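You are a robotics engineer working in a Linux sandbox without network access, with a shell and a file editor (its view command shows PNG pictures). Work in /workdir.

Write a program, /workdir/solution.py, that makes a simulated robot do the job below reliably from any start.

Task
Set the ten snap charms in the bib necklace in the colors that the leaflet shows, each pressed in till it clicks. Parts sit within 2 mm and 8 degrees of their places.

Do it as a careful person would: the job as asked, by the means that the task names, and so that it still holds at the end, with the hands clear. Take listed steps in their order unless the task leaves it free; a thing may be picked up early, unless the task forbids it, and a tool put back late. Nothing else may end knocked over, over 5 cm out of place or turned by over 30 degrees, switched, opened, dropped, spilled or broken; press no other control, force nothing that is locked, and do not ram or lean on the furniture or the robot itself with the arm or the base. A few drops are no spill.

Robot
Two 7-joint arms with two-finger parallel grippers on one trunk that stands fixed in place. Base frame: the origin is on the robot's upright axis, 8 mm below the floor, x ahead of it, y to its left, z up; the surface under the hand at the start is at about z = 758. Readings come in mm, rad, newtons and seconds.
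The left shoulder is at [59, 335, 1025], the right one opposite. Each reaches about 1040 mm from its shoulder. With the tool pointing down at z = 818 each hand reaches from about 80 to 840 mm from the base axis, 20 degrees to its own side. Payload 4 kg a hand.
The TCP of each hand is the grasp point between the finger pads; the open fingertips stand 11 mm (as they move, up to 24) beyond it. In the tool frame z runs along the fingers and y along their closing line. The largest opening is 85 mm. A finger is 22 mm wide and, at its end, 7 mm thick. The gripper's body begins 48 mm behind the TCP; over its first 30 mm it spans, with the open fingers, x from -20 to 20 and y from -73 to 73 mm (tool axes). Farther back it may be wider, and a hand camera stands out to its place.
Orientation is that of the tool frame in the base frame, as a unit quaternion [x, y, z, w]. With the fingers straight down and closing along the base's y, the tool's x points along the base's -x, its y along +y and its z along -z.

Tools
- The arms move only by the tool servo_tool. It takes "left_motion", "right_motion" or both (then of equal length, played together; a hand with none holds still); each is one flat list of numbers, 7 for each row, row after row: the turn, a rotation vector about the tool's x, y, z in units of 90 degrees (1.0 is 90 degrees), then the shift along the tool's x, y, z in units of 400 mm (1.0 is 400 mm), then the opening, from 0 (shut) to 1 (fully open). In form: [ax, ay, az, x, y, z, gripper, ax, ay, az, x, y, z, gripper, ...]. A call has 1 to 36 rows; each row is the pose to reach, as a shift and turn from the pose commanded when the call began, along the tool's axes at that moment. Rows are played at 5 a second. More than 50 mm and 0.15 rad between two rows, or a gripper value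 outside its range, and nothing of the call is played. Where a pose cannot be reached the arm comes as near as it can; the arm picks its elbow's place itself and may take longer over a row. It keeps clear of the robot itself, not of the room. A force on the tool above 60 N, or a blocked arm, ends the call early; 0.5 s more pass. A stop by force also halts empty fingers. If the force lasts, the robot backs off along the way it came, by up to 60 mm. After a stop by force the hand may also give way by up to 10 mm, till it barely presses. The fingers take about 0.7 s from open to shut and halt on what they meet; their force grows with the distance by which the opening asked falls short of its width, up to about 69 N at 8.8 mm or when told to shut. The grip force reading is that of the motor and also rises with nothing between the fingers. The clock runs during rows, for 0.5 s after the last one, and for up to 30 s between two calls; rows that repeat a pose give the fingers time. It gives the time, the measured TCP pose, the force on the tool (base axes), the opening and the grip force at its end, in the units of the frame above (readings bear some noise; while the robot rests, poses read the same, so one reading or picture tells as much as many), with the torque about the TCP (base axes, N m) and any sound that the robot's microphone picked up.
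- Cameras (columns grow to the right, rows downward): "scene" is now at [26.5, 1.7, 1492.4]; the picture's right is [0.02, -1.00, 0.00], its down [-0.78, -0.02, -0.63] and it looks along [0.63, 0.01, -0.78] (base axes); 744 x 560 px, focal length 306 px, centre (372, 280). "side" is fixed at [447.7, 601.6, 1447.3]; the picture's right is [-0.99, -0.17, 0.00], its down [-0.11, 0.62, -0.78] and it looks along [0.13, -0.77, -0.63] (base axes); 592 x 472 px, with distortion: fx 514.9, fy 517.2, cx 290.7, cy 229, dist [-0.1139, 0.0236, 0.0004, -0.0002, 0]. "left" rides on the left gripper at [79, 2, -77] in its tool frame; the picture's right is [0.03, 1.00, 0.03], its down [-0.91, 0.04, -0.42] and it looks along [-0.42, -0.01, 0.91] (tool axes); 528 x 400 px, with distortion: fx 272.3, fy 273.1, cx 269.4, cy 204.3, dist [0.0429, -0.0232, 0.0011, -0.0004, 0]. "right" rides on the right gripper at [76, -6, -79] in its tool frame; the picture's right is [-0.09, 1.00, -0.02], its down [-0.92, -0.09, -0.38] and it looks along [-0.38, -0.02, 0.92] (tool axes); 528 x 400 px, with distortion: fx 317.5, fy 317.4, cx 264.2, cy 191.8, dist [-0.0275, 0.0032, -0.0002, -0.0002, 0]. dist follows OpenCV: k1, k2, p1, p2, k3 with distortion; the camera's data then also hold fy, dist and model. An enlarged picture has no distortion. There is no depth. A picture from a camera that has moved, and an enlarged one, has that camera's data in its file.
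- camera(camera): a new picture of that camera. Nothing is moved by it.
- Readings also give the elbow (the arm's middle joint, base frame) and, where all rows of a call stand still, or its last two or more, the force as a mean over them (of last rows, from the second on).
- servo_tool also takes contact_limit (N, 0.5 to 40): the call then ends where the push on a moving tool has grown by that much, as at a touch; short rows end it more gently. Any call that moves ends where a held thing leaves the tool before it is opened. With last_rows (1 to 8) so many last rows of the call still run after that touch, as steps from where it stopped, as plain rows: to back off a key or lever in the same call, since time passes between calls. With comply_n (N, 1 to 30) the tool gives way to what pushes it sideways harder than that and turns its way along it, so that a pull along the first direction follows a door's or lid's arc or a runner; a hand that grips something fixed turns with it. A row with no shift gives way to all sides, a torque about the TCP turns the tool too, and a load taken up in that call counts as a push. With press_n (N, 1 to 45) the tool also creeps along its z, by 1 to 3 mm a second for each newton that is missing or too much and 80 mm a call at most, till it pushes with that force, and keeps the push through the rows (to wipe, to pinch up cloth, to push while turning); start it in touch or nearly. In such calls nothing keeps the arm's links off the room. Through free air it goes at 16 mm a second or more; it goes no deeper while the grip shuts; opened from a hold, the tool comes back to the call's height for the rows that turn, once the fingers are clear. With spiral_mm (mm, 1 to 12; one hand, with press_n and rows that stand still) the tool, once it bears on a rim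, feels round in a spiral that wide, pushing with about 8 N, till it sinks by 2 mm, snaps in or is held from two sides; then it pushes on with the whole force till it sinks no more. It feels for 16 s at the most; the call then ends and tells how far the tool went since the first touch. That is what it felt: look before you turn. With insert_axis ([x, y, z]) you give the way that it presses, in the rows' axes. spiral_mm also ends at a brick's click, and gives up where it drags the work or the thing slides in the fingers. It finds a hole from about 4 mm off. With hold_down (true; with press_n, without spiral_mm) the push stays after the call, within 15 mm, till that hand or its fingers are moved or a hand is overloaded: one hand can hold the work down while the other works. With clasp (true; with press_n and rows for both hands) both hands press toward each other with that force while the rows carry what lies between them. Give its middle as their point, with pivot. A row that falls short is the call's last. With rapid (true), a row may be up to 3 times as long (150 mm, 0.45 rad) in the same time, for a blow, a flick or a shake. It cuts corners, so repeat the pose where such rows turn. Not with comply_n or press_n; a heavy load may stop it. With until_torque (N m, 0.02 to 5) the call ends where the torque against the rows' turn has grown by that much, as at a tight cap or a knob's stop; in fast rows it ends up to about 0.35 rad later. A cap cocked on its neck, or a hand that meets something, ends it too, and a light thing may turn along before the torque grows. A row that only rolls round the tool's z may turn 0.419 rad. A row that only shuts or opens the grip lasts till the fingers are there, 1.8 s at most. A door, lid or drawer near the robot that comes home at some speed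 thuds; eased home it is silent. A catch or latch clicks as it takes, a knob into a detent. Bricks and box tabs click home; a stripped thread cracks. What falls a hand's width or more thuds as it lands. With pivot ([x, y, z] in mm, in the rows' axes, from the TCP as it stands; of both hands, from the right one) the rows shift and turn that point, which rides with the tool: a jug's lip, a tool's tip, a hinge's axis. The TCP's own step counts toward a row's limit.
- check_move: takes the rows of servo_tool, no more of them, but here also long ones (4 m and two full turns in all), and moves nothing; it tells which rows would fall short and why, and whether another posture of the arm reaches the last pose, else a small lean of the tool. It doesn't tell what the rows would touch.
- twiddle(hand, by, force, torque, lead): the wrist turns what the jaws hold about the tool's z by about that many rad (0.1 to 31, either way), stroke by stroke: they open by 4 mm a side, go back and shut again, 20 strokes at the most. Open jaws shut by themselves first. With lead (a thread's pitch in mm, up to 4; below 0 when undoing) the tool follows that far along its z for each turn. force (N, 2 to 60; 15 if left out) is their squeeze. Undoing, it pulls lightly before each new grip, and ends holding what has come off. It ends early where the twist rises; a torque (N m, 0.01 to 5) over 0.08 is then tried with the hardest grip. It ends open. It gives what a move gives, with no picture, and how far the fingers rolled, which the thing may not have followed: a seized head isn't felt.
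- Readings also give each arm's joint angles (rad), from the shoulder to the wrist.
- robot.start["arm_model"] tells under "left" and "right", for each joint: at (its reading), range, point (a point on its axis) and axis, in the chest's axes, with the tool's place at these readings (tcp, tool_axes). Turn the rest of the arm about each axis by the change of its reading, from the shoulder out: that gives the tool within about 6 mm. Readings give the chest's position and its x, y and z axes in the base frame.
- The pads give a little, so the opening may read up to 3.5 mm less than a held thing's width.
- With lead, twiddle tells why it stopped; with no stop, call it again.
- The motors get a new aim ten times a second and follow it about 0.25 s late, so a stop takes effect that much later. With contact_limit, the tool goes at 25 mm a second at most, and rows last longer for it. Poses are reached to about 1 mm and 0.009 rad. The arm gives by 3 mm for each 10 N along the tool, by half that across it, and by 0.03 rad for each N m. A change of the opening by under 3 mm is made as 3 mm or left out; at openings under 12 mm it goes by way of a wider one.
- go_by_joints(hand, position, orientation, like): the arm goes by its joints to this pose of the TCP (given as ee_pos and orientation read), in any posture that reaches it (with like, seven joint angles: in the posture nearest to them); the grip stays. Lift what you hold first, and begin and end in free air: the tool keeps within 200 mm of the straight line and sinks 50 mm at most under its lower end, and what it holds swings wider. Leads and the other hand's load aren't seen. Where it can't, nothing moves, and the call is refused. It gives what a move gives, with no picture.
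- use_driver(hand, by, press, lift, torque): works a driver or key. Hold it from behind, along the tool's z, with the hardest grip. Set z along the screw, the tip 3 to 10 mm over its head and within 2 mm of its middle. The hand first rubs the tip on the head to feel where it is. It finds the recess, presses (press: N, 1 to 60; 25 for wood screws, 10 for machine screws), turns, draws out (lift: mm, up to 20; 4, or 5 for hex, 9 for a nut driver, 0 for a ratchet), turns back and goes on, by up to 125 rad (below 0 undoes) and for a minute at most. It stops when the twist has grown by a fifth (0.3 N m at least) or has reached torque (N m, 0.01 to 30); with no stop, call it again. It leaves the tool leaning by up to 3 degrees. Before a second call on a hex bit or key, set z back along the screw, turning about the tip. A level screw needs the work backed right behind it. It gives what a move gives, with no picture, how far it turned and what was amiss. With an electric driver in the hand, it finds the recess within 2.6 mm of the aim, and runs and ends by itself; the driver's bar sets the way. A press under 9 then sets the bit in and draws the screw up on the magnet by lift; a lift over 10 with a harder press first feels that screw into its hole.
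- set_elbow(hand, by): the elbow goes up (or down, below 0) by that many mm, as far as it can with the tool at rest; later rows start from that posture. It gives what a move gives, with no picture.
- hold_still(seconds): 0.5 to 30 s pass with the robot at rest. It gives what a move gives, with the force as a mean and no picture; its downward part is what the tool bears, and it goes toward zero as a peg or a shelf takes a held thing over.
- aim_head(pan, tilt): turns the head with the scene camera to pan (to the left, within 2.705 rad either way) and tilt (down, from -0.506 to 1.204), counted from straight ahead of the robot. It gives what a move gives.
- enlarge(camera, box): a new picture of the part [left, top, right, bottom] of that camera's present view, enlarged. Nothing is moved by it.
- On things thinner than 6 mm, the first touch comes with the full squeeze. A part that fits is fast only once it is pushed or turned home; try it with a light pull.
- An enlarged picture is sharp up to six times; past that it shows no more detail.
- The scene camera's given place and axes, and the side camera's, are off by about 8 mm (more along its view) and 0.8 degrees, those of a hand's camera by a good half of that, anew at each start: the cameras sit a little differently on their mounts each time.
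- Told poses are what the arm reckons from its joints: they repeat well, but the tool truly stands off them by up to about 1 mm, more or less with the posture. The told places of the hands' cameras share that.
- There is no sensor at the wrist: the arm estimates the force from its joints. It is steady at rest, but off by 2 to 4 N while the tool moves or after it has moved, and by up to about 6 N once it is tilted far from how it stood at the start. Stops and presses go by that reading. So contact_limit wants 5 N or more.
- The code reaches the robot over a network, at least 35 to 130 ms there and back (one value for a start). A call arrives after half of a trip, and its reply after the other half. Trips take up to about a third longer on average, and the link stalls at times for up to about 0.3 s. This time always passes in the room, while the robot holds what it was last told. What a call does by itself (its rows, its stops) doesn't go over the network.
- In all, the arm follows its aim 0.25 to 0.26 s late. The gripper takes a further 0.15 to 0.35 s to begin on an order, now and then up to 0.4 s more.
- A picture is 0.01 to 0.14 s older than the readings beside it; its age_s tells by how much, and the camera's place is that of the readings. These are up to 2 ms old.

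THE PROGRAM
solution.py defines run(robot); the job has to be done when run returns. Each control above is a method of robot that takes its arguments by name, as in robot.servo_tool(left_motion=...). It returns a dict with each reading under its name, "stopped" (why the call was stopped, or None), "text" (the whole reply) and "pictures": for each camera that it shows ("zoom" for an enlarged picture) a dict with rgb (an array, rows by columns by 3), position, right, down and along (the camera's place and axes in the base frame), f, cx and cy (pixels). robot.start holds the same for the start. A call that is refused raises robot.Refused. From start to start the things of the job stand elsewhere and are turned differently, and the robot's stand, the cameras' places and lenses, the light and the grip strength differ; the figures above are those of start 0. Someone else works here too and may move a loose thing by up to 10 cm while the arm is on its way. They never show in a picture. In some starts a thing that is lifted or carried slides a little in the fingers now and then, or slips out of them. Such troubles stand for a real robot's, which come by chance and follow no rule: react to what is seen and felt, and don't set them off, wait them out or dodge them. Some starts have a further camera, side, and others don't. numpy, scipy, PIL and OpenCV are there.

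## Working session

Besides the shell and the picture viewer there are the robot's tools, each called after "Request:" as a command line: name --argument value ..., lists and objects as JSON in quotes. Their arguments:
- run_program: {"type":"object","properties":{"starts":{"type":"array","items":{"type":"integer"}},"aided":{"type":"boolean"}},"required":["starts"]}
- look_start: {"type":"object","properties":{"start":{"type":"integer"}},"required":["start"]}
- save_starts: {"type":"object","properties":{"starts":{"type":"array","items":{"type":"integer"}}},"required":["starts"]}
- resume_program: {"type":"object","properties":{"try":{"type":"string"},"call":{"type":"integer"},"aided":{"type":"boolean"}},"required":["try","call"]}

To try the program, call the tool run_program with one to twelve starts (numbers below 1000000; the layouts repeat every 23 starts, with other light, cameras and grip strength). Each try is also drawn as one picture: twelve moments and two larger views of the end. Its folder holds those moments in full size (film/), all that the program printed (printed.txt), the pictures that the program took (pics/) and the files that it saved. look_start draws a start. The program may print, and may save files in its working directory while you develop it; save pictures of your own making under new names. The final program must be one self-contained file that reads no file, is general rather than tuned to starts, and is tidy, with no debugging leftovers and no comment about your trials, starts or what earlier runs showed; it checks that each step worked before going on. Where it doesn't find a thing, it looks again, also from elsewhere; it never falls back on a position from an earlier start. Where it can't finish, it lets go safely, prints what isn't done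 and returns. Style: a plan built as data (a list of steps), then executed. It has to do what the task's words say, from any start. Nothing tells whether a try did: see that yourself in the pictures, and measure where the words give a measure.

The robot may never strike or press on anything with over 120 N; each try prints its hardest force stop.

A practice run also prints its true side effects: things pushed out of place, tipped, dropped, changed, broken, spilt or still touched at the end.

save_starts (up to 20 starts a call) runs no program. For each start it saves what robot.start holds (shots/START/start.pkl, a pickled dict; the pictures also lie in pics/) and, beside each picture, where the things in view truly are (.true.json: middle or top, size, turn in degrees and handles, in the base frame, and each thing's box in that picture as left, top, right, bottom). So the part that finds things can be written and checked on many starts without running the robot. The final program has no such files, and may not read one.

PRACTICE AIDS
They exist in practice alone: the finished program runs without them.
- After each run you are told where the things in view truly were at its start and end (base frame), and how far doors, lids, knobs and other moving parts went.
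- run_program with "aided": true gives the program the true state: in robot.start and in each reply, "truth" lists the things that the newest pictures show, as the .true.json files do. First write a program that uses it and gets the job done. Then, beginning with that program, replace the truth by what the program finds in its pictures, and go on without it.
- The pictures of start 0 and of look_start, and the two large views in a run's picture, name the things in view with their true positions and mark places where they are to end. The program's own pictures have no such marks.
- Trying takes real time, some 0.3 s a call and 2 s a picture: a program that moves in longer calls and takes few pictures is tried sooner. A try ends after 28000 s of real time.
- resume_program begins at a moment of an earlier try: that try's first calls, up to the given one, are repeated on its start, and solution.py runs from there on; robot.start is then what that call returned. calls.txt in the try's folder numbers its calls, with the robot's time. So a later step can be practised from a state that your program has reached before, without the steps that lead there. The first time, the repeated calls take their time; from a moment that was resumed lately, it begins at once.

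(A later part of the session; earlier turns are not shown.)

```bash
cd /workdir && cat parts/e_plans.py
```

```text
# ---------------------------------------------------------------- room for the hand

def block(xs, ys, zs):
    return np.array(list(itertools.product(xs, ys, zs)), float)


PAD_HALF = 11.0
HAND_BODY = np.vstack([block((-20, 20), (-70, -35, 0, 35, 70), (-48, -78)), block([-55], (-38, 0, 38), (-85, -120)),
                       block((60, 85), (-18, 18), [-82]), block([96], (-18, 18), [-104]),
                       block((-45, 80), (-45, 45), (-150, -190)), block((-45, 45), (-45, 45), (-250, -340))])


def fingertip(opening):
    """How far the fingertips, which swing on links, stand beyond the TCP."""
    return math.sqrt(57.15 ** 2 - (opening / 2 - 5.3) ** 2) - 32.85


def fingers(opening):
    y, z = opening / 2, fingertip(opening)
    one = np.vstack([block(np.linspace(-PAD_HALF, PAD_HALF, 5), (y, y + 7), z - np.array([0, 6, 13, 24])),
                     block((-7.5, 0, 7.5), [y + 13.5], z - np.array([6, 13, 22, 32])),
                     block((-15, 15), (y + 10, y + 29), [z - 42])])
    return np.vstack([one, one * [1, -1, 1]])


def posed(points, places, turns):
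    return places[:, None] + points @ turns.transpose(0, 2, 1)


class Scene:
    """What lies on the desk. Of the things that aren't part of the job, only the outline in `picture` is known."""

    STEP = 2.0

    def __init__(self, picture, wood, board, holder):
        self.board, self.holder, self.charms = board, holder, []
        self.eye, self.desk = picture.place, board.desk
        self.middle = np.mean([thing.centre for thing in self.bases], axis=0)
        across = np.cross(holder.centre - board.centre, UP) if holder else self.middle * [1, 1, 0]
        self.backward = unit(across * np.sign(across @ self.middle))
        self.points = grid(np.array([800.0, 0.0, self.desk]), (500, 800), self.STEP)
        rgb, self.seen = picture.sample(self.points, blur(picture.rgb, 0.7))
        tint, light = shades(rgb)[..., :2], shades(rgb)[..., 2]
        foreign = (tint @ wood < 0.55 * wood @ wood) | (angle_between(tint, wood) > 22)
        foreign |= np.abs(light - blur(light * ~foreign, 40) / (blur(~foreign, 40) + 1e-6) + 0.2) > 0.65
        foreign &= (self.points - self.middle) @ self.backward > -200
        for thing in self.bases:
            for level in np.linspace(self.desk, thing.centre[2], 3):
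                foreign &= thing.beside(self.in_line(self.points, level)) > 4
        _, holes, stats, _ = cv2.connectedComponentsWithStats(1 - morph(foreign, cv2.MORPH_CLOSE, 5), connectivity=4)
        foreign = (holes == 0) | (stats[holes, cv2.CC_STAT_AREA] < 400)
        large = morph(morph(foreign, cv2.MORPH_OPEN, 15), cv2.MORPH_DILATE, 5) & foreign
        self.gaps = self.STEP * (cv2.distanceTransform(1 - large, cv2.DIST_L2, 5)
                                 - cv2.distanceTransform(large, cv2.DIST_L2, 5))

    @property
    def bases(self):
        return [thing for thing in (self.board, self.holder) if thing]

    def in_line(self, points, level):
        """Where the head's lines of sight through the points meet a level."""
        return self.eye + (points - self.eye) * (self.eye[2] - level) / np.maximum(self.eye[2] - points[..., 2:], 50)

    def beside_clutter(self, points):
        cells = np.moveaxis((points - self.points[0, 0])[..., 1::-1], -1, 0) / self.STEP
        return map_coordinates(self.gaps, cells, order=1, mode='nearest')

    def clearances(self, points):
        """For each thing and each set of points, the least distance between them."""
        height = points[..., 2] - self.desk
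        distances = [height, prism_distance(self.beside_clutter(points), height - 15)]
        distances += [thing.distance(points) for thing in self.bases]
        for charm in self.charms:
            tipped, offset = norm(charm.axis[:2]), points - charm.centre
            distances.append(prism_distance(norm(offset[..., :2]) - self.board.scale * CHARM_RADIUS - 2 * tipped,
                                            offset[..., 2] - self.board.scale * CHARM_HALF - 1 - 4 * tipped))
        return np.min(distances, axis=-1)

    def intrusion(self, points):
        """How deep each set of points reaches into what the clutter may fill, if it is tall or overhangs."""
        overhang = np.interp(points[..., 2] - self.desk, [0, 35, 150, 600], [0, 35, 35, 150])
        inside = np.minimum(overhang - self.beside_clutter(points),
                            -0.7 * self.beside_clutter(self.in_line(points, self.desk)))
        return np.maximum(inside.max(-1), 0)

    def crowding(self, points, room):
        """A cost for each set of points that grows fast where it comes within a few times `room` of things."""
        return 3 * np.exp(np.minimum(-self.clearances(points) / room, 5)).sum(0) + self.intrusion(points) / 12

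    def free_spots(self, near):
        """Bare places of the desk, in line with the board and the holder; the handiest first."""
        points = self.points[::15, ::15][self.seen[::15, ::15]]
        points = points[(np.abs((points - self.middle) @ self.backward) < 70) & (norm(points - self.middle) < 400)]
        room = self.clearances(points[:, None])[1:].min(0)
        return points[np.argsort(norm(points - near) + norm(points - self.middle) / 2 + 12 * np.maximum(70 - room, 0))]


# ---------------------------------------------------------------- choosing poses

@dataclass
class Pose:
    place: np.ndarray
    axes: np.ndarray
    opening: float = 85.0
    cost: float = 0.0

    def raised(self, rise, back=0.0):
        """The pose moved up and back within the plane of the pads."""
        behind = unit(np.cross(self.axes[:, 1], UP))
        return Pose(self.place + rise * np.cross(behind, self.axes[:, 1]) + back * behind, self.axes, self.opening)


DETOUR = 5.0  # the cost of laying a charm down to take it anew


def lean_of(axis):
    """The tool's lean that sets a held charm upright; `axis` is the charm's, in the tool's axes."""
    return np.degrees(np.arctan2(axis[..., 0], -axis[..., 2]))


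def leanings(arm, point, yaws, leans, rolls=(0,)):
    return np.array([leaning(arm.bearing(point) + yaw, lean, roll) for yaw, lean, roll in block(yaws, leans, rolls)])


def awkwardness(arm, scene, places, turns):
    """A cost for each pose: how far it strains the arm's joints, and how near the hand's body comes to things."""
    return arm.model.strain(places, turns) + scene.crowding(posed(HAND_BODY, places, turns), 8.0)


def cheapest(scene, places, turns, openings, costs):
    """The pose whose cost is least once the room for the fingers is counted in."""
    best = Pose(places[0], turns[0], cost=math.inf)
    order = np.argsort(costs)
    for batch in np.array_split(order, math.ceil(len(order) / 400)):
        if costs[batch[0]] > min(best.cost, UNFIT):
            break
        for opening, extra in openings:
            totals = costs[batch] + extra + scene.crowding(posed(fingers(opening), places[batch], turns[batch]), 1.3)
            if totals.min() < best.cost:
                best = Pose(places[batch[totals.argmin()]], turns[batch[totals.argmin()]], opening, totals.min())
    return best


def setting_costs(arm, scene, socket, leans):
    """What it would cost to press a charm into the socket with each of these leans."""
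    tried = np.arange(-25, 56, 8)
    turns = leanings(arm, socket, (-40, -20, 0, 20, 40), tried)
    costs = awkwardness(arm, scene, socket + 10 * UP - 22 * turns[:, :, 2], turns).reshape(-1, len(tried)).min(0)
    return np.interp(leans, tried, costs + ((tried - 30) / 25) ** 2, left=UNFIT, right=UNFIT)


def plan_grasp(arm, scene, charm, socket, whim):
    """The best grasp of the charm, and whether the charm can go into the socket as it is then held."""
    scale = scene.board.scale
    width, half = 2 * scale * CHARM_RADIUS, scale * CHARM_HALF
    tip = fingertip(width)

    level = leanings(arm, charm.centre, range(-120, 121, 10), (-35, -24, -12, 0, 12, 22, 30, 38, 46, 54))
    closing = level[:, :, 1]
    square = unit(closing - np.outer(closing @ charm.axis, charm.axis))
    mend = unit(np.cross(closing, square)) * np.radians(angle_between(closing, square))[:, None]
    mended = (Rotation.from_rotvec(mend).as_matrix() @ level)[(norm(mend) > 0.01) & (norm(mend) < 0.45)]
    turns = np.concatenate([level, mended])
    axes = charm.axis @ turns
    skew, leans = np.abs(np.arcsin(np.clip(axes[:, 1], -1, 1))), lean_of(axes)
    costs = (awkwardness(arm, scene, charm.centre + 3 * UP - 21 * turns[:, :, 2], turns)
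             + (skew > 0.02) + 3 * np.sin(2 * skew) ** 2 + whim(len(turns)))

    seats = block(range(-8, 9, 2), [0], tip + np.arange(-7.0, 1.1, 0.8))
    touch = seats[:, None] + axes[:, None, None] * np.linspace(-half, half, 9)[:, None]
    grip = ramp(np.minimum(PAD_HALF - np.abs(touch[..., 0]), tip - touch[..., 2]), -1.5, 2.5).mean(-1)
    spare = half - axes @ (seats - tip * UP).T - PAD_HALF * np.abs(axes[:, :1])
    direct = (setting_costs(arm, scene, socket, leans) + UNFIT * (skew > 0.02))[:, None] + 3 * np.exp(-spare)
    left_over = np.where(skew > 0.7, 90, np.abs(leans - np.clip(leans, -28, 50)))
    detour = (DETOUR + np.interp(left_over, [0, 35, 55, 100, 125], [0, 0.7, 4, 4.5, 9]))[:, None]
    costs = costs[:, None] + (np.maximum(0.7 - grip, 0) / 0.13) ** 2 + np.minimum(direct, detour)

    places = charm.centre - seats @ turns.transpose(0, 2, 1)
    openings = [(width + 9, 0.0), (width + 6, 0.4), (width + 4, 1.3)]
    options = []
    for straight, chosen in ((True, direct <= detour), (False, direct > detour)):
        pose = cheapest(scene, places.reshape(-1, 3), np.repeat(turns, len(seats), 0), openings[:2 + straight],
                        np.where(chosen, costs, math.inf).ravel())
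        options.append((pose, straight))
    return min(options, key=lambda option: option[0].cost)


def plan_setting(arm, scene, held, socket):
    """The pose that holds the charm upright in the socket, with the opening that lets go of it there."""
    scale = scene.board.scale
    yaws = np.arange(-80, 81, 5)
    turns = leanings(arm, socket, yaws, [lean_of(held.axis)])
    places = socket + scale * CHARM_HALF * UP - turns @ held.centre
    width = 2 * scale * CHARM_RADIUS
    return cheapest(scene, places, turns, [(width + 8, 0.0), (width + 5, 0.7)],
                    awkwardness(arm, scene, places, turns) + (yaws / 50) ** 2)


def plan_laying(arm, scene, held):
    """The pose that lays the held charm on the bare desk, as nearly upright as it can, its dome toward the arm."""
    scale = scene.board.scale
    options = []
    for rank, spot in enumerate(scene.free_spots(arm.shoulder)[:3]):
        turns = leanings(arm, spot, range(-90, 91, 15), range(-35, 56, 5))
        axes = turns @ held.axis
        tipped, upright = norm(axes[:, :2]), axes[:, 2]
        height = np.maximum(CHARM_RADIUS * tipped + CHARM_HALF * np.abs(upright),
                            STUD_RADIUS * tipped + (CHARM_HALF + STUD_LENGTH) * upright)
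        places = spot + np.outer(scale * height + 1, UP) - turns @ held.centre
        drop = np.maximum(scene.desk + 2.5 - posed(fingers(20), places, turns)[..., 2].min(1), 0)
        places += np.outer(drop, UP)
        costs = (np.interp(angle_between(axes, UP), [0, 10, 20, 35, 45, 58, 70, 90, 108, 123],
                           [0, 0.3, 1, 1, 2.5, 8, 6, 5, 6, 13])
                 + 1.5 * (tipped + axes[:, :2] @ unit((spot - arm.shoulder)[:2])) + (drop / 4) ** 2 + 0.3 * rank)
        options.append(cheapest(scene, places, turns, [(arm.width + 7, 0.0)],
                                costs + awkwardness(arm, scene, places, turns)))
    return min(options, key=lambda pose: pose.cost)


def viewpoints(arm, point, turns, below, distance):
    """Places from which the hand's camera has the point `below` degrees off the tool's axis, toward the fingers."""
    return point - turns @ (arm.eye + distance * turn('y', -below) @ UP)


def plan_views(arm, scene, point, whim):
    """Three poses that show the point unhidden and from different sides; the first two make a good pair."""
    turns = leanings(arm, point, [0], (5, 18, 32, 48), (-100, -65, 0, 65, 100))
    places = np.concatenate([viewpoints(arm, point, turns, below, 255) for below in (12, 30, 43)])
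    turns = np.tile(turns, (3, 1, 1))
    sights = unit(places + turns @ arm.eye - point)
    hidden = scene.clearances(point + sights[:, None] * np.arange(14, 80, 6)[:, None])[1:].min(0)
    costs = (awkwardness(arm, scene, places, turns) + 3 * scene.crowding(posed(fingers(85), places, turns), 12.0)
             + scene.intrusion(posed(HAND_BODY, places, turns)) / 4 + (np.maximum(8 - hidden, 0) / 4) ** 2
             + ((angle_between(sights, UP) - 48) / 20) ** 2 + whim(len(turns)))
    alike = 5 * np.exp(-(angle_between(sights[:, None], sights) / 50) ** 2)
    pair = list(np.unravel_index((costs[:, None] + costs + alike).argmin(), alike.shape))
    return [Pose(places[k], turns[k], cost=costs[k]) for k in pair + [(costs + alike[pair].sum(0)).argmin()]
            if costs[k] < UNFIT / 2]


def plan_route(arm, scene, goal):
    """Poses that lead to the goal: straight, or over and around things; the wrist turns the way it has room."""
    easy = Rotation.from_matrix(leaning(arm.bearing((arm.place + goal.place) / 2), 20))
    first, last = (easy.inv() * Rotation.from_matrix([arm.axes, goal.axes])).as_rotvec()
    shares = np.clip(np.linspace(-0.5, 1.5, 25), 0, 1)[:, None]
    bulge = np.minimum(2 - np.abs(np.linspace(-2, 2, 25)), 1)[:, None]
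    turns = (easy * Rotation.from_rotvec(first + shares * (last - first))).as_matrix()
    line = arm.place + shares * (goal.place - arm.place)
    hand = np.vstack([fingers(arm.width)[::4], fingers(goal.opening)[::4], HAND_BODY])
    routes = []
    for rise, back in itertools.product((0, 35, 80), (0, 60, 140)):
        places = line + bulge * (rise * UP + back * unit((arm.shoulder - line) * [1, 1, 0]))
        risk = scene.crowding(posed(hand, places, turns), 9.0)
        stops = slice(6, None, 6) if rise or back else slice(12 if norm(last - first) > 1.5 else 24, None, 12)
        cost = risk[6:19].max() + risk.mean() + (rise + back) / 80 + arm.model.strain(places[stops], turns[stops]).max()
        routes.append((cost, [Pose(*pose, goal.opening) for pose in zip(places[stops], turns[stops])]))
    return min(routes, key=lambda route: route[0])[1]
```

```bash
cd /workdir && cat parts/f_job.py
```

```text
# ---------------------------------------------------------------- the job

WORK_AREA, WORK_HALF = np.array([670.0, 0.0, 752.0]), np.array([300.0, 540.0])
HAND_DOUBT = np.array([4, 4, 10, 0.008, 0.008, 0.008])
HEAD_DOUBT = np.array([8, 8, 25, 0.014, 0.014, 0.014])
# Added lean, roll, angle off the tool's axis and distance of the views that calibrate a hand's camera.
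CALIBRATION_VIEWS = [(15, 0, 22, 280), (0, -95, 15, 230), (25, 0, 8, 230), (10, 0, 28, 180), (0, 95, 15, 230),
                     (5, 0, 25, 230)]
HARDEST_PUSH = 44.0


def require(condition, complaint):
    if not condition:
        raise Setback(complaint)


class Job:
    def __init__(self, robot):
        self.robot = robot
        self.head = Head(robot)
        self.arms = [Arm(robot, side) for side in ('left', 'right')]
        self.measured = {}
        self.board = self.scene = self.colours = None
        self.empty = list(range(len(LATTICE)))
        self.socket = self.charm = self.held = self.seat = None
        self.tried = []
        self.random = np.random.default_rng(0)

    @property
    def colour(self):
        return self.colours[self.socket]

    @property
    def target(self):
        return self.board.sockets[self.socket]

    def whim(self, count):
        """Random costs, larger after each failed try, so that the next try goes another way."""
        return self.random.random(count) * np.clip(len(self.tried) - 1, 0, 3)

    # ------------------------------------------------------------ moving

    def move(self, pose, **options):
        self.arm.opening = 0.0 if self.held else pose.opening
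        self.arm.move(pose.place, pose.axes, step=30.0 if self.held else 45.0, **options)
        if self.held and self.arm.width < CHARM_RADIUS:
            self.held = None
            raise Setback('the charm slipped out of the fingers')
        require(not self.arm.stopped, f'the hand met something: {self.arm.stopped}')

    def travel(self, goal):
        for pose in plan_route(self.arm, self.scene, goal):
            self.move(pose)
        if not self.arm.is_at(goal.place, goal.axes, 3):
            self.move(goal)
        require(self.arm.is_at(goal.place, goal.axes, 8), 'the arm fell short of a pose')

    def lower(self, pose, rises):
        """Comes down to the pose by stages, stopping at any touch."""
        for rise in rises:
            self.move(pose.raised(rise), contact_limit=8)
        if not self.arm.is_at(pose.raised(rises[-1]).place, pose.axes, 0.8):
            self.move(pose.raised(rises[-1]))
        require(self.arm.is_at(pose.raised(rises[-1]).place, pose.axes, 2.5), 'something is in the way of the fingers')

    def take_arm(self, arm):
        if arm is not self.arm:
            self.park()
        self.arm = arm

    def park(self):
        """Brings both hands beside the trunk, clear of the work and out of the head's view."""
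        if self.scene and not self.arm.is_at(*self.arm.rest, 30):
            self.travel(Pose(*self.arm.rest))
        for arm in self.arms:
            arm.relax()
            require(arm.is_at(*arm.rest, 30), f'the {arm.side} arm did not come to rest')

    # ------------------------------------------------------------ looking

    def survey(self):
        """Finds the board, the holder, the charms and the other things with the head's camera."""
        corners = WORK_AREA + block((-1, 1), (-1, 1), [0]) * np.append(WORK_HALF, 0)
        wide, known = self.head.shoot(corners, 0), self.board
        level = known.centre[2] if known else WORK_AREA[2] + BOARD_HEIGHT
        board = find_board(wide, np.append(WORK_AREA[:2], level), WORK_HALF, known.scale if known else 1.0,
                           known.yaw + np.arange(-48, 49, 3) if known else np.arange(0.0, 360, 3))
        close = board and self.head.shoot(board.centre, 150)
        named = board and name_sockets(spot_sockets(close, board), board, self.empty, 15 if self.measured else 50)
        if not board or len(named) < len(self.empty) / 2 - 1:
            self.head.aim_anew()
            raise Setback('the necklace is not to be seen')
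        self.board = settle_board(board, named) if named else board
        self.head.adapt([close, wide], self.board)
        self.scene = Scene(wide, self.head.wood, self.board, find_holder(wide, WORK_AREA, WORK_HALF, self.board))
        self.scene.charms = [Charm(self.colours[k], socket + self.board.scale * CHARM_HALF * UP, UP, fast=True)
                             for k, socket in enumerate(self.board.sockets) if k not in self.empty]
        self.note_charms(self.head, self.head.shoot(self.scene.bases[-1].centre, 190))
        self.note_charms(self.head, close)

    def note_charms(self, camera, picture):
        for charm in spot_charms(picture, camera.wood, self.board, self.scene.holder):
            if (charm.trust > 0.004 and self.scene.beside_clutter(charm.centre[None])[0] > -12
                    and all(norm((charm.centre - other.centre)[:2]) > 13 for other in self.scene.charms)):
                self.scene.charms.append(charm)

    def read_leaflet(self):
        """Takes the colours from the leaflet once two readings of its finished necklace agree."""
        wide = self.head.shoot(self.board.centre + 150 * self.scene.backward, 420)
        readings = []
        for pixel in panel_places(wide)[:5]:
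            reading = read_panel(self.head.shoot(wide.place + 1000 * wide.ray(pixel), 150))
            if reading and reading in readings:
                self.colours = reading
                return
            readings.append(reading)
        self.head.aim_anew()
        raise Setback('the leaflet cannot be read')

    def sight_sockets(self, camera, margin):
        picture = camera.shoot(self.board.centre, margin)
        named = name_sockets(spot_sockets(picture, self.board, 130), self.board, self.empty, 60)
        require(len(named) >= 8, 'the sockets are not where they were')
        self.board = settle_board(self.board, named)
        return picture, list(named), picture.pixel(np.array(list(named.values())))

    def calibrate_hands(self):
        """Measures the board's height and size, and how each hand's camera sits, from several views of it."""
        for arm in self.arms:
            lean = np.clip((norm((self.board.centre - arm.shoulder)[:2]) - 600) / 8, 12, 30)
            turns = np.array([leaning(arm.bearing(self.board.centre), lean + more, roll)
                              for more, roll, _, _ in CALIBRATION_VIEWS])
            places = np.array([viewpoints(arm, self.board.centre, axes, *view[2:])
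                               for axes, view in zip(turns, CALIBRATION_VIEWS)])
            usable = awkwardness(arm, self.scene, places, turns) < 8
            if arm in self.measured or usable.sum() < 4:
                continue
            self.take_arm(arm)
            sightings = []
            for place, axes in zip(places[usable], turns[usable]):
                self.travel(Pose(place, axes))
                sightings.append(self.sight_sockets(arm.camera, 90))
            fix, board, misfit = calibrate(sightings, self.board, HAND_DOUBT, board_known=False)
            require(misfit < 1.8, 'the views of the necklace disagree')
            arm.camera.fix, self.measured[arm] = fix, (board.centre[2], board.scale)
            arm.camera.adapt([sighting[0] for sighting in sightings], board)
            level, scale = np.mean(list(self.measured.values()), axis=0)
            self.board = Board(np.append(board.centre[:2], level), board.yaw, scale)
        require(self.measured, 'the necklace is out of reach')

    def calibrate_head(self):
        """Brings the head's camera into line with a hand's, by the sockets as both see them."""
        self.head.fix = np.zeros(6)
        before = self.sight_sockets(self.head, 150)
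        self.take_arm(min(self.measured, key=lambda arm: norm(arm.shoulder - self.scene.middle)))
        axes = leaning(self.arm.bearing(self.board.centre), 30)
        self.travel(Pose(viewpoints(self.arm, self.board.centre, axes, 28, 210), axes))
        self.sight_sockets(self.arm.camera, 90)
        board = self.board
        self.park()
        fix, _, misfit = calibrate([before, self.sight_sockets(self.head, 150)], board, HEAD_DOUBT, board_known=True)
        require(misfit < 2.5, 'the views of the necklace disagree')
        self.head.fix, self.board = fix, board

    def sight(self, charm, margin=32):
        camera = self.arm.camera
        return Sight(camera.shoot(charm.centre, margin), charm.centre, charm.colour, camera.wood, self.board.scale)

    def promise(self, charm):
        """How likely a thing that was spotted is the loose charm that is wanted."""
        if charm.fast or charm.colour not in family_of(self.colour):
            return 0.0
        failures = sum(norm(place - charm.centre) < 12 for place in self.tried)
        return (charm.trust * (1.0 if charm.colour == self.colour else 0.7 * (1.03 - charm.trust))
                * (0.6 * charm.trust) ** failures * math.exp(-(norm(charm.centre - self.scene.middle) / 420) ** 4))

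    def further_pictures(self):
        """Pictures of all the desk from the head, then of the board and the holder from the hands."""
        for offset in block((-150, 130), (0, 340, -340), [0]):
            yield self.head, self.head.shoot(WORK_AREA + offset, 165)
        if max(map(self.promise, self.scene.charms), default=0) > 0.06:
            return
        for thing in reversed(self.scene.bases):
            point = thing.centre + 60 * self.scene.backward + 40 * UP
            self.take_arm(min(self.measured, key=lambda arm: norm(arm.shoulder - point)))
            for view in plan_views(self.arm, self.scene, point, self.whim):
                self.travel(view)
                yield self.arm.camera, self.arm.camera.shoot(point, 400)

    def choose_charm(self):
        """Picks the loose charm to work on: one that lies on the socket, else the handiest of the right colour."""
        choice = [charm for charm in self.scene.charms
                  if not charm.fast and charm.trust > 0.3 and norm((charm.centre - self.target)[:2]) < 20]
        if not choice:
            pictures = self.further_pictures()
            while (best := max(map(self.promise, self.scene.charms), default=0)) < 0.25 and (more := next(pictures, 0)):
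                self.note_charms(*more)
            require(best > 0, f'no {self.colour} charm is to be found')
            choice = [charm for charm in self.scene.charms if self.promise(charm) > 0.5 * best]
        self.charm = min(choice, key=lambda charm: self.best_arm(charm)[0] - 2 * self.promise(charm))
        self.scene.charms = [charm for charm in self.scene.charms if charm is not self.charm and charm.trust > 0.05]
        self.tried.append(self.charm.centre)

    def best_arm(self, charm):
        """(cost, arm) for the arm that has the better grasp of the charm; the arm in use has a small edge."""
        scene = copy.copy(self.scene)
        scene.charms = [other for other in scene.charms if other is not charm and other.trust > 0.05]
        edge = 0 if self.arm.is_at(*self.arm.rest, 30) else 1.5
        return min(((plan_grasp(arm, scene, charm, self.target, self.whim)[0].cost + self.whim(1)[0]
                     - edge * (arm is self.arm), arm) for arm in self.measured), key=lambda option: option[0])

    def inspect(self):
        """Measures the charm's place and tilt from two sides, or three if it doesn't plainly stand upright."""
        sights, charm = [], None
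        for view in plan_views(self.arm, self.scene, self.charm.centre, self.whim):
            self.travel(view)
            sights.append(self.sight(self.charm))
            if len(sights) > 1:
                charm = fit_charm(sights, self.charm.centre, self.charm.colour, self.board.scale)
                if charm.trust > 0.85 and charm.axis[2] == 1:
                    break
        require(charm and charm.trust > 0.5, 'no charm is where one was seen')
        self.charm = charm

    # ------------------------------------------------------------ handling a charm

    def fetch_charm(self):
        """Ends with the charm held so that it can be set; lays it down and takes it anew as often as that needs."""
        for _ in range(5):
            for _ in self.measured:
                self.take_arm(self.best_arm(self.charm)[1])
                self.inspect()
                if self.best_arm(self.charm)[1] is self.arm:
                    break
            wanted = self.charm.colour == self.colour or (self.charm.axis[2] < 0.5 and self.promise(self.charm) > 0)
            require(wanted or norm((self.charm.centre - self.target)[:2]) < 25, 'the charm has another colour')
            if self.pick_up() and wanted:
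                return
            self.lay_down()
        raise Setback('the charm would not come upright')

    def pick_up(self):
        """Grips and lifts the charm; tells whether it can be set as it is held."""
        arm, charm = self.arm, self.charm
        grasp, direct = plan_grasp(arm, self.scene, charm, self.target, self.whim)
        require(grasp.cost < UNFIT, 'there is no room to grip the charm')
        self.travel(grasp.raised(35))
        if unit(arm.camera.frame().place - charm.centre) @ charm.axis > -0.3:
            seen = self.sight(charm).refind(charm)
            require(seen.trust > 0.45 and norm(seen.centre - charm.centre) < 5, 'the charm is no longer where it was')
            grasp.place, charm = grasp.place + seen.centre - charm.centre, seen
        self.lower(grasp, (12, 4, 0))
        arm.grip(0.0)
        require(arm.width > CHARM_RADIUS, 'the fingers missed the charm')
        self.held = Charm(charm.colour, (charm.centre - arm.place) @ arm.axes * [1, 0, 1], charm.axis @ arm.axes)
        self.move(grasp.raised(35))
        return direct and abs(arm.width + 0.4 - 2 * CHARM_RADIUS * self.board.scale) < 1.2

    def lay_down(self):
        pose = plan_laying(self.arm, self.scene, self.held)
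        require(pose.cost < UNFIT, 'there is no room to lay the charm down')
        self.travel(pose.raised(35))
        with contextlib.suppress(Setback):
            self.lower(pose, (5, 0))
        require(self.held, 'the charm slipped out of the fingers')
        self.let_go(pose.opening)

    def let_go(self, opening):
        arm = self.arm
        self.charm = Charm(self.held.colour, arm.place + arm.axes @ self.held.centre, arm.axes @ self.held.axis)
        arm.grip(opening)
        if arm.width < opening - 2:
            arm.grip(opening + 3)
        self.held = None
        self.move(Pose(arm.place, arm.axes, arm.opening).raised(35))

    def find_socket(self):
        """Carries the charm close to the socket and measures the socket's place from there."""
        self.travel(self.plan_seat(self.held).raised(45, back=45))
        picture = self.arm.camera.shoot(self.board.centre, 90)
        named = name_sockets(spot_sockets(picture, self.board, 160), self.board, self.empty, 120)
        expected = self.target
        if named:
            self.scene.board = self.board = settle_board(self.board, named)
        require(self.socket in named and norm(self.target - expected) < 8, 'the socket is no longer where it was')
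        self.board.centre += (named[self.socket] - self.board.holes[self.socket]) / 2

    def plan_seat(self, held):
        self.seat = plan_setting(self.arm, self.scene, held, self.target)
        require(self.seat.cost < UNFIT, 'the socket cannot be reached with this grip')
        return self.seat

    def line_up(self):
        """Holds the charm just over the socket and centres it by sight, as it may have slid in the fingers."""
        arm, seat = self.arm, self.seat
        for _ in range(4):
            seat.place = self.target + self.board.scale * CHARM_HALF * UP - seat.axes @ self.held.centre
            self.move(seat.raised(22))
            self.lower(seat, [10])
            expected = arm.place + arm.axes @ self.held.centre
            seen = self.sight(Charm(self.colour, expected, UP), 22).refind(Charm(self.colour, expected, UP))
            require(seen.trust > 0.6, 'the charm does not sit right in the fingers')
            self.held.centre = (seen.centre - arm.place) @ arm.axes
            if norm(seen.centre - expected) < 1.5:
                seat.place = seat.place + (expected - seen.centre) * [1, 1, 0]
                self.lower(seat, [6])
                return
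        raise Setback('the charm keeps sliding in the fingers')

    def push(self, pose):
        """Presses straight down, step by step, till the click or the hardest push; then takes the load off."""
        arm = self.arm
        start, axes, idle, clicks = arm.place, arm.axes, arm.force, arm.clicks
        # The arm is springy: to push straight down, its aim has to draw in toward the shoulder as it sinks.
        down = 0.36 * unit((arm.shoulder - start) * [1, 1, 0]) - UP
        step, ordered = pose.place - start - 2 * UP, np.zeros(3)
        while True:
            arm.play(step @ axes, step=2.5, wait=2)
            ordered, force = ordered + step, arm.force - idle
            if (arm.clicks > clicks or arm.stopped or force[2] > HARDEST_PUSH or norm(ordered) > 80
                    or arm.place[2] < pose.place[2] - 6):
                break
            step = 4 * down + 0.25 * force * [1, 1, 0] if force[2] > 3 else -3 * UP
        arm.play((min(force[2] - 2, 50) * -down if arm.stopped else arm.place - start - ordered - UP) @ axes, step=8.0)
        return arm.clicks > clicks

    def press_in(self):
        """Presses the charm in as it is held; if that brings no click, presses on it with the shut fingertips."""
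        clicked = self.push(self.seat)
        if clicked:
            self.empty.remove(self.socket)
        self.let_go(self.seat.opening)
        if clicked:
            return
        self.inspect()
        off = self.charm.centre - self.target - self.board.scale * CHARM_HALF * UP
        require(self.charm.colour == self.colour and self.charm.axis[2] == 1 and norm(off[:2]) < 2.5,
                'the charm did not go into the socket')
        axis = UP @ leaning(0, 25)
        tip = np.array([-PAD_HALF, 0.0, fingertip(0)])
        seat = self.plan_seat(Charm(self.colour, tip - self.board.scale * CHARM_HALF * axis, axis))
        seat.opening = 0.0
        self.travel(seat.raised(35))
        self.lower(seat, [7])
        clicked = self.push(seat)
        if clicked:
            self.empty.remove(self.socket)
        self.move(seat.raised(35))
        require(clicked, 'the charm did not click')

    def check_necklace(self):
        picture = self.head.shoot(self.board.centre, 120)
        seen = spot_charms(picture, self.head.wood, self.board, None)
        for number, (socket, colour) in enumerate(zip(self.board.sockets, self.colours)):
            require(number in self.empty or any(charm.colour in family_of(colour)
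                                                and norm((charm.centre - socket)[:2]) < 6 for charm in seen),
                    f'no {colour} charm shows in socket {number + 1}')

    def recover(self):
        """After a setback: lifts the hand clear, and lays down what it holds."""
        arm = self.arm
        if self.scene and arm.place[2] < self.scene.desk + 90:
            self.move(Pose(arm.place, arm.axes, arm.opening).raised(35))
        if self.held:
            self.lay_down()

    def perform(self, step):
        """Carries out a step, starting it over after each setback. Gives the last complaint if it fails for good."""
        self.socket, self.tried = step.socket, []
        troubles, complaint = (Setback, self.robot.Refused), None
        for _ in range(step.tries):
            try:
                for action in step.actions:
                    action(self)
                return None
            except troubles as trouble:
                complaint = str(trouble)
            for _ in range(3):
                with contextlib.suppress(*troubles):
                    self.recover()
                    break
            if step.socket is not None and step.socket not in self.empty:
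                return None
        return complaint


# ---------------------------------------------------------------- the plan

@dataclass
class Step:
    aim: str
    actions: list
    tries: int = 4
    vital: bool = False
    socket: int = None


SET_CHARM = [Job.park, Job.survey, Job.choose_charm, Job.fetch_charm, Job.find_socket, Job.line_up, Job.press_in]
PLAN = [
    Step('read the leaflet', [Job.park, Job.survey, Job.read_leaflet], tries=6, vital=True),
    Step('measure the necklace', [Job.park, Job.survey, Job.calibrate_hands], tries=6, vital=True),
    Step('match the cameras', [Job.park, Job.survey, Job.calibrate_head], vital=True),
    *(Step(f'set the charm in socket {socket + 1}', SET_CHARM, tries=10, socket=socket)
      for socket in range(len(LATTICE))),
    Step('clear the hands and check the necklace', [Job.park, Job.survey, Job.check_necklace]),
]


def run(robot):
    job = Job(robot)
    undone = []
    for number, step in enumerate(PLAN):
        complaint = job.perform(step)
        if complaint:
            undone.append(f'{step.aim} ({complaint})')
        if complaint and step.vital:
            undone += [later.aim for later in PLAN[number + 1:]]
            job.perform(Step('clear the hands', [Job.park]))
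            break
    print('Not done: ' + '; '.join(undone) if undone else 'All ten charms have clicked into their sockets.')
```

```bash
cd /workdir && cat dev/trace.py dev/rep.py dev/dump.py dev/ed.py dev/data.py dev/exp6.py; ls runs | tail -30; ls runs/021_start13 runs/021_start13/pics
```

```text
# ================================================================ development trace
import pickle, time, traceback
_run = run
def run(robot):
    np.set_printoptions(precision=1, suppress=True, linewidth=250)
    out = open('log.txt', 'w'); G = globals(); st = dict(t=0, n=0, truth=[], job=None, pics=0); dump = []
    def log(*a): print('%4d %5.0f' % (st['n'], st['t']), *a, file=out); out.flush()
    class Spy:
        start = robot.start; Refused = robot.Refused
        def __getattr__(self, name):
            def call(**kw):
                st['n'] += 1
                r = getattr(robot, name)(**kw)
                st['t'] = r.get('time', st['t'])
                if name == 'enlarge': st['truth'] = r.get('truth') or []; st['pics'] += 1
                if r.get('stopped'): log('  STOP', r['stopped'][:110])
                if r.get('heard'): log('  HEARD', r['heard'])
                if name == 'go_by_joints': log('  joints', kw['hand'])
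                return r
            return call
    def true(c):
        ts = [t for t in st['truth'] if t['name'] == 'snap charm']
        if not ts: return ''
        t = min(ts, key=lambda t: norm(np.array(t['centre']) - c.centre))
        return 'err %s T%d' % (c.centre - 1.85 * c.axis - t['centre'], t['tilt'])
    def ch(c): return '%s %s tilt %.0f az %.0f tr %.2f' % (c.colour, c.centre, angle_between(c.axis, UP), heading(c.axis), c.trust)
    def po(p): return 'cost %.1f lean %.0f yaw %.0f side %.0f open %.0f' % (p.cost, lean_of(UP @ p.axes), heading(np.cross(UP, p.axes[:, 1])), np.degrees(np.arcsin(p.axes[2, 1])), p.opening)
    def wrap(owner, name, after=None, before=None):
        f = owner[name] if isinstance(owner, dict) else getattr(owner, name)
        def g(*a, **k):
            if before: before(*a)
            r = f(*a, **k)
            if after: after(r, *a)
            return r
        if isinstance(owner, dict): owner[name] = g
        else:
            setattr(owner, name, g)
            for s in PLAN: s.actions = [g if x is f else x for x in s.actions]
    def keep(tag, s, c):
        im = np.ascontiguousarray(np.clip(s.picture.rgb, 0, 255).astype(np.uint8))
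        o = cap_outlines(s.picture, (c.centre + s.scale * CAP_MIDDLE * c.axis)[None], c.axis[None], s.scale)
        cv2.polylines(im, np.round(o).astype(np.int32), True, (0, 255, 0), 1)
        dump.append((st['n'], tag, cv2.imencode('.jpg', im)[1]))
    def init(self, *a): Exception.__init__(self, *a); log('SETBACK', *a)
    Setback.__init__ = init
    wrap(Job, 'perform', before=lambda j, s: (st.update(job=j), log('STEP', s.aim, j.colours[s.socket] if s.socket is not None else '')))
    wrap(Job, 'survey', lambda r, j: log('survey', j.board.centre, '%.1f %.3f' % (j.board.yaw, j.board.scale), j.scene.holder and j.scene.holder.centre, ' '.join('%s%d,%d:%.2f' % (c.colour[:2], *c.centre[:2], c.trust) for c in j.scene.charms if not c.fast)))
    wrap(Job, 'read_leaflet', lambda r, j: log('leaflet', j.colours))
    wrap(G, 'calibrate', lambda r, *a: log('calib', len(a[0]), r[0] * [1, 1, 1, 57, 57, 57], r[1].centre, '%.3f rms %.2f' % (r[1].scale, r[2])))
    wrap(Job, 'choose_charm', lambda r, j: log('choose', ch(j.charm)))
    wrap(G, 'fit_charm', lambda r, ss, *a: (log('fit', st['job'].arm.side, len(ss), ch(r), true(r)), [keep('fit', s, r) for s in ss]))
    wrap(Sight, 'refind', lambda r, s, c: (log('refind', r.centre - c.centre, '%.2f' % r.trust, true(r)), keep('held' if st['job'].held else 'pre', s, r)))
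    wrap(Job, 'pick_up', lambda r, j: log('held', r, j.held.centre, 'lam %.0f w %.1f' % (lean_of(j.held.axis), j.arm.width - 18 * j.board.scale)), before=lambda j: st.update(show=True))
    wrap(G, 'plan_grasp', lambda r, *a: st.pop('show', None) and log('grasp', a[0].side, r[1], po(r[0]), (a[2].centre - r[0].place) @ r[0].axes, 'clear', np.sort(a[1].clearances(posed(fingers(r[0].opening), r[0].place[None], r[0].axes[None]))[:, 0])[:2]))
    wrap(G, 'plan_setting', lambda r, *a: log('seat', po(r)))
    wrap(G, 'plan_laying', lambda r, a, s, h: log('lay', po(r), r.place, 'tilt %.0f' % angle_between(r.axes @ h.axis, UP)))
    wrap(G, 'plan_views', lambda r, *a: log('views', ['%.1f' % p.cost for p in r]))
    wrap(Job, 'lower', lambda r, j, p, rs: log('  lower', rs[-1], j.arm.place - p.raised(rs[-1]).place))
    def push0(j, p): st['push'] = (p, j.arm.force, [])
    def push1(r, j, p): log('push', r, ' '.join(st.pop('push')[2]))
    wrap(Job, 'push', push1, push0)
    def play(r, a, *x):
        if 'push' in st:
            p, f, l = st['push']; l.append('%.1f/%.1f:%.0f/%.0f' % (a.place[2] - p.place[2], norm((a.place - p.place)[:2]), a.force[2] - f[2], norm((a.force - f)[:2])))
    wrap(Arm, 'play', play)
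    t0 = time.process_time()
    try: _run(Spy())
    except Exception: log('CRASH', traceback.format_exc()); raise
    finally:
        j = st['job']
        log('END empty', j.empty, 'cpu %.0f' % (time.process_time() - t0), 'pics', st['pics'])
        ts = [t for t in st['truth'] if t['name'] == 'snap charm']
        if ts: log('TRUE', ' '.join('%.1f/%.1f/%d' % (norm((t['centre'] - j.board.sockets)[:, :2]).min(), t['centre'][2] - j.board.centre[2], t['tilt']) for t in ts))
        pickle.dump(dump, open('dump.pkl', 'wb'))
import sys,glob,re
for d in sorted(glob.glob(f'/workdir/runs/{int(sys.argv[1]):03d}_*'),key=lambda d:int(d.split('start')[1])):
    L=open(d+'/log.txt').read().split('\n')
    print('==',d.split('/')[-1],[l for l in L if 'END' in l][:1],'lays',sum(' lay ' in l for l in L),'snapF',[re.findall(r':(-?\d+)/',l)[-2] for l in L if 'push True' in l][:10:3])
    step=''; n=0
    for l in L:
        if 'STEP' in l: step=' '.join(l.split()[-2:])
        if re.search('SETBACK|CRASH|push False|HEARD (?!snap)',l):
            n+=1
            if n<=int((sys.argv+[12])[2]): print('   ',step,'|',l[:150])
    if n>12: print('    ...',n)
import sys; sys.path.insert(0,'/workdir/dev')
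from data import *
# usage: dump.py run:start:from:to[:tag] ...
ims=[]
for a in sys.argv[1:]:
    r,s,lo,hi,*tag=a.split(':')
    ims+=[label(cv2.resize(cv2.imdecode(j,1),(264,200),interpolation=cv2.INTER_AREA),f'{s} {n} {t}') for n,t,j in pickle.load(open(f'/workdir/runs/{int(r):03d}_start{s}/dump.pkl','rb')) if int(lo)<=n<=int(hi) and (not tag or t==tag[0])]
mont('/workdir/view/w.png',ims[:30],min(len(ims),5 if len(ims)%6 else 6))
def sub(f,*pairs):
    f=f if f.startswith('/') else '/workdir/'+f
    s=open(f).read()
    for a,b in pairs:
        assert a in s,('NOT FOUND',a)
        s=s.replace(a,b)
    open(f,'w').write(s)
def between(f,a,b,new):
    f=f if f.startswith('/') else '/workdir/'+f
    s=open(f).read(); i=s.index(a); j=s.index(b,i+1) if b else len(s)
    open(f,'w').write(s[:i]+new+s[j:])
import pickle, glob, sys, os, importlib.util, numpy as np, cv2
sys.path.insert(0,'/workdir/dev')
from mont import mont
def build(parts):
    src=''.join(open(f).read() for f in sorted(glob.glob('/workdir/parts/*.py')) if os.path.basename(f)[0] in parts)
    open('/workdir/dev/_built.py','w').write(src)
    import _built
    return _built
def load(run):
    f=run if isinstance(run,str) else sorted(glob.glob(f'/workdir/runs/*_start{run}/data.pkl'))[0]
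    d=pickle.load(open(f,'rb'))
    for e in d['log']: e['pic']['rgb']=cv2.imdecode(e['pic']['rgb'],1)
    return d
def starts(): return sorted({int(f.split('start')[1].split('/')[0]) for f in glob.glob('/workdir/runs/*/data.pkl')})
def u8(x): return np.clip(x,0,255).astype(np.uint8)
def label(im,t,col=(255,255,0),y=14,s=.5):
    im=np.ascontiguousarray(u8(im)); cv2.putText(im,str(t),(2,y),0,s,(0,0,0),3); cv2.putText(im,str(t),(2,y),0,s,col,1); return im
import json
def pic(f):
    d=json.load(open(f[:-4]+'.json')); d['rgb']=cv2.imread(f)[...,::-1].copy(); return d


def run(robot):
    np.set_printoptions(precision=1, suppress=True, linewidth=200)
    st = dict(robot.start); st['pictures'] = {k: robot.camera(camera=k)['pictures'][k] for k in ('left', 'right')}
    st.setdefault('arm_model', MODEL)
    class R:
        start = st; Refused = robot.Refused
        def __getattr__(self, n): return getattr(robot, n)
    a, b = Arm(R(), 'left'), Arm(R(), 'right')
    c = a.place + a.axes @ [-8, 0, 22]
    A = leaning(100, 62)
    b.move(viewpoints(b, c, A, 5, 260) + 80 * UP, A); b.move(viewpoints(b, c, A, 5, 260), A)
    def show(tag):
        b.camera.shoot(c, 25); a.camera.shoot(c, 25)
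        r = robot.enlarge(camera='left', box=[150, 150, 380, 399])
        print(tag, a.width, a.place, a.force, str(a.stopped)[:70], [(t['centre'], t['tilt'], t['yaw']) for t in r['truth'] if t['name'] == 'snap charm' and norm(t['centre'] - c) < 30])
    show('start')
    for w in (25, 22, 19, 16, 0):
        a.grip(w); show(w)
011_start2
012_start2
013_start2
015_start0
015_start4
016_start1
016_start10
016_start11
016_start12
016_start13
016_start2
016_start3
016_start5
016_start6
016_start7
016_start8
016_start9
017_start2
018_start2
019_start1
019_start2
020_start0
020_start13
020_start17
020_start18
020_start2
020_start22
020_start3
020_start9
021_start13
runs/021_start13:
calls.txt
film
film.png
pics
printed.txt
solution.py

runs/021_start13/pics:
302_left.json
302_left.png
303_right.json
303_right.png
306_zoom.json
306_zoom.png
307_zoom.json
307_zoom.png
308_zoom.json
308_zoom.png
310_zoom.json
310_zoom.png
311_zoom.json
311_zoom.png
312_zoom.json
312_zoom.png
314_zoom.json
314_zoom.png
315_zoom.json
315_zoom.png
316_zoom.json
316_zoom.png
318_zoom.json
318_zoom.png
319_zoom.json
319_zoom.png
320_zoom.json
320_zoom.png
322_zoom.json
322_zoom.png
323_zoom.json
323_zoom.png
325_zoom.json
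325_zoom.png
327_zoom.json
327_zoom.png
328_zoom.json
328_zoom.png
329_zoom.json
329_zoom.png
```

```bash
cd /workdir && cat runs/021_start13/printed.txt; cat dev/mont.py; P=runs/021_start13/pics; python dev/mont.py view/w.png 4 400 $P/306_zoom.png $P/318_zoom.png $P/322_zoom.png $P/327_zoom.png $P/307_zoom.png $P/319_zoom.png $P/323_zoom.png $P/328_zoom.png
```

```text
start 27.6 [577.3  75.  791.7] [1.6 0.6 1.6] None [([577.0, 70.0, 766.0], 31, -76.0)]
25 24.4 [577.4  75.1 791.6] [0.9 0.6 1. ] None [([577.0, 70.0, 766.0], 31, -76.0)]
22 21.6 [577.4  75.1 791.6] [0.9 0.6 1. ] None [([577.0, 70.0, 766.0], 31, -76.0)]
19 18.3 [577.4  75.1 791.7] [0.9 0.6 1.1] None [([577.0, 71.0, 766.0], 30, -76.0)]
16 16.0 [577.3  74.4 793.5] [0.7 0.3 2.6] stopped in row 2 (left hand): the held thing left the tool; the comman [([578.0, 71.0, 766.0], 30, -80.0)]
0 0.0 [577.9  72.8 798.2] [ 0.6 -0.9  7. ] None [([583.0, 70.0, 765.0], 29, -85.0)]
import sys
from PIL import Image, ImageDraw
def mont(out, files, cols=3, w=None, label=True):
    ims=[Image.open(f).convert('RGB') if isinstance(f,str) else Image.fromarray(f) for f in files]
    if w: ims=[im.resize((w,int(im.size[1]*w/im.size[0])),Image.LANCZOS) for im in ims]
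    W=max(i.size[0] for i in ims); H=max(i.size[1] for i in ims)
    M=Image.new('RGB',(W*cols,H*((len(ims)+cols-1)//cols)))
    for k,im in enumerate(ims):
        if label and isinstance(files[k],str): ImageDraw.Draw(im).text((3,3),'/'.join(files[k].split('/')[-3::2]),fill=(255,255,0))
        M.paste(im,(k%cols*W,k//cols*H))
    M.save(out)
if __name__=='__main__':
    mont(sys.argv[1],sys.argv[4:],int(sys.argv[2]),int(sys.argv[3]) or None)
```

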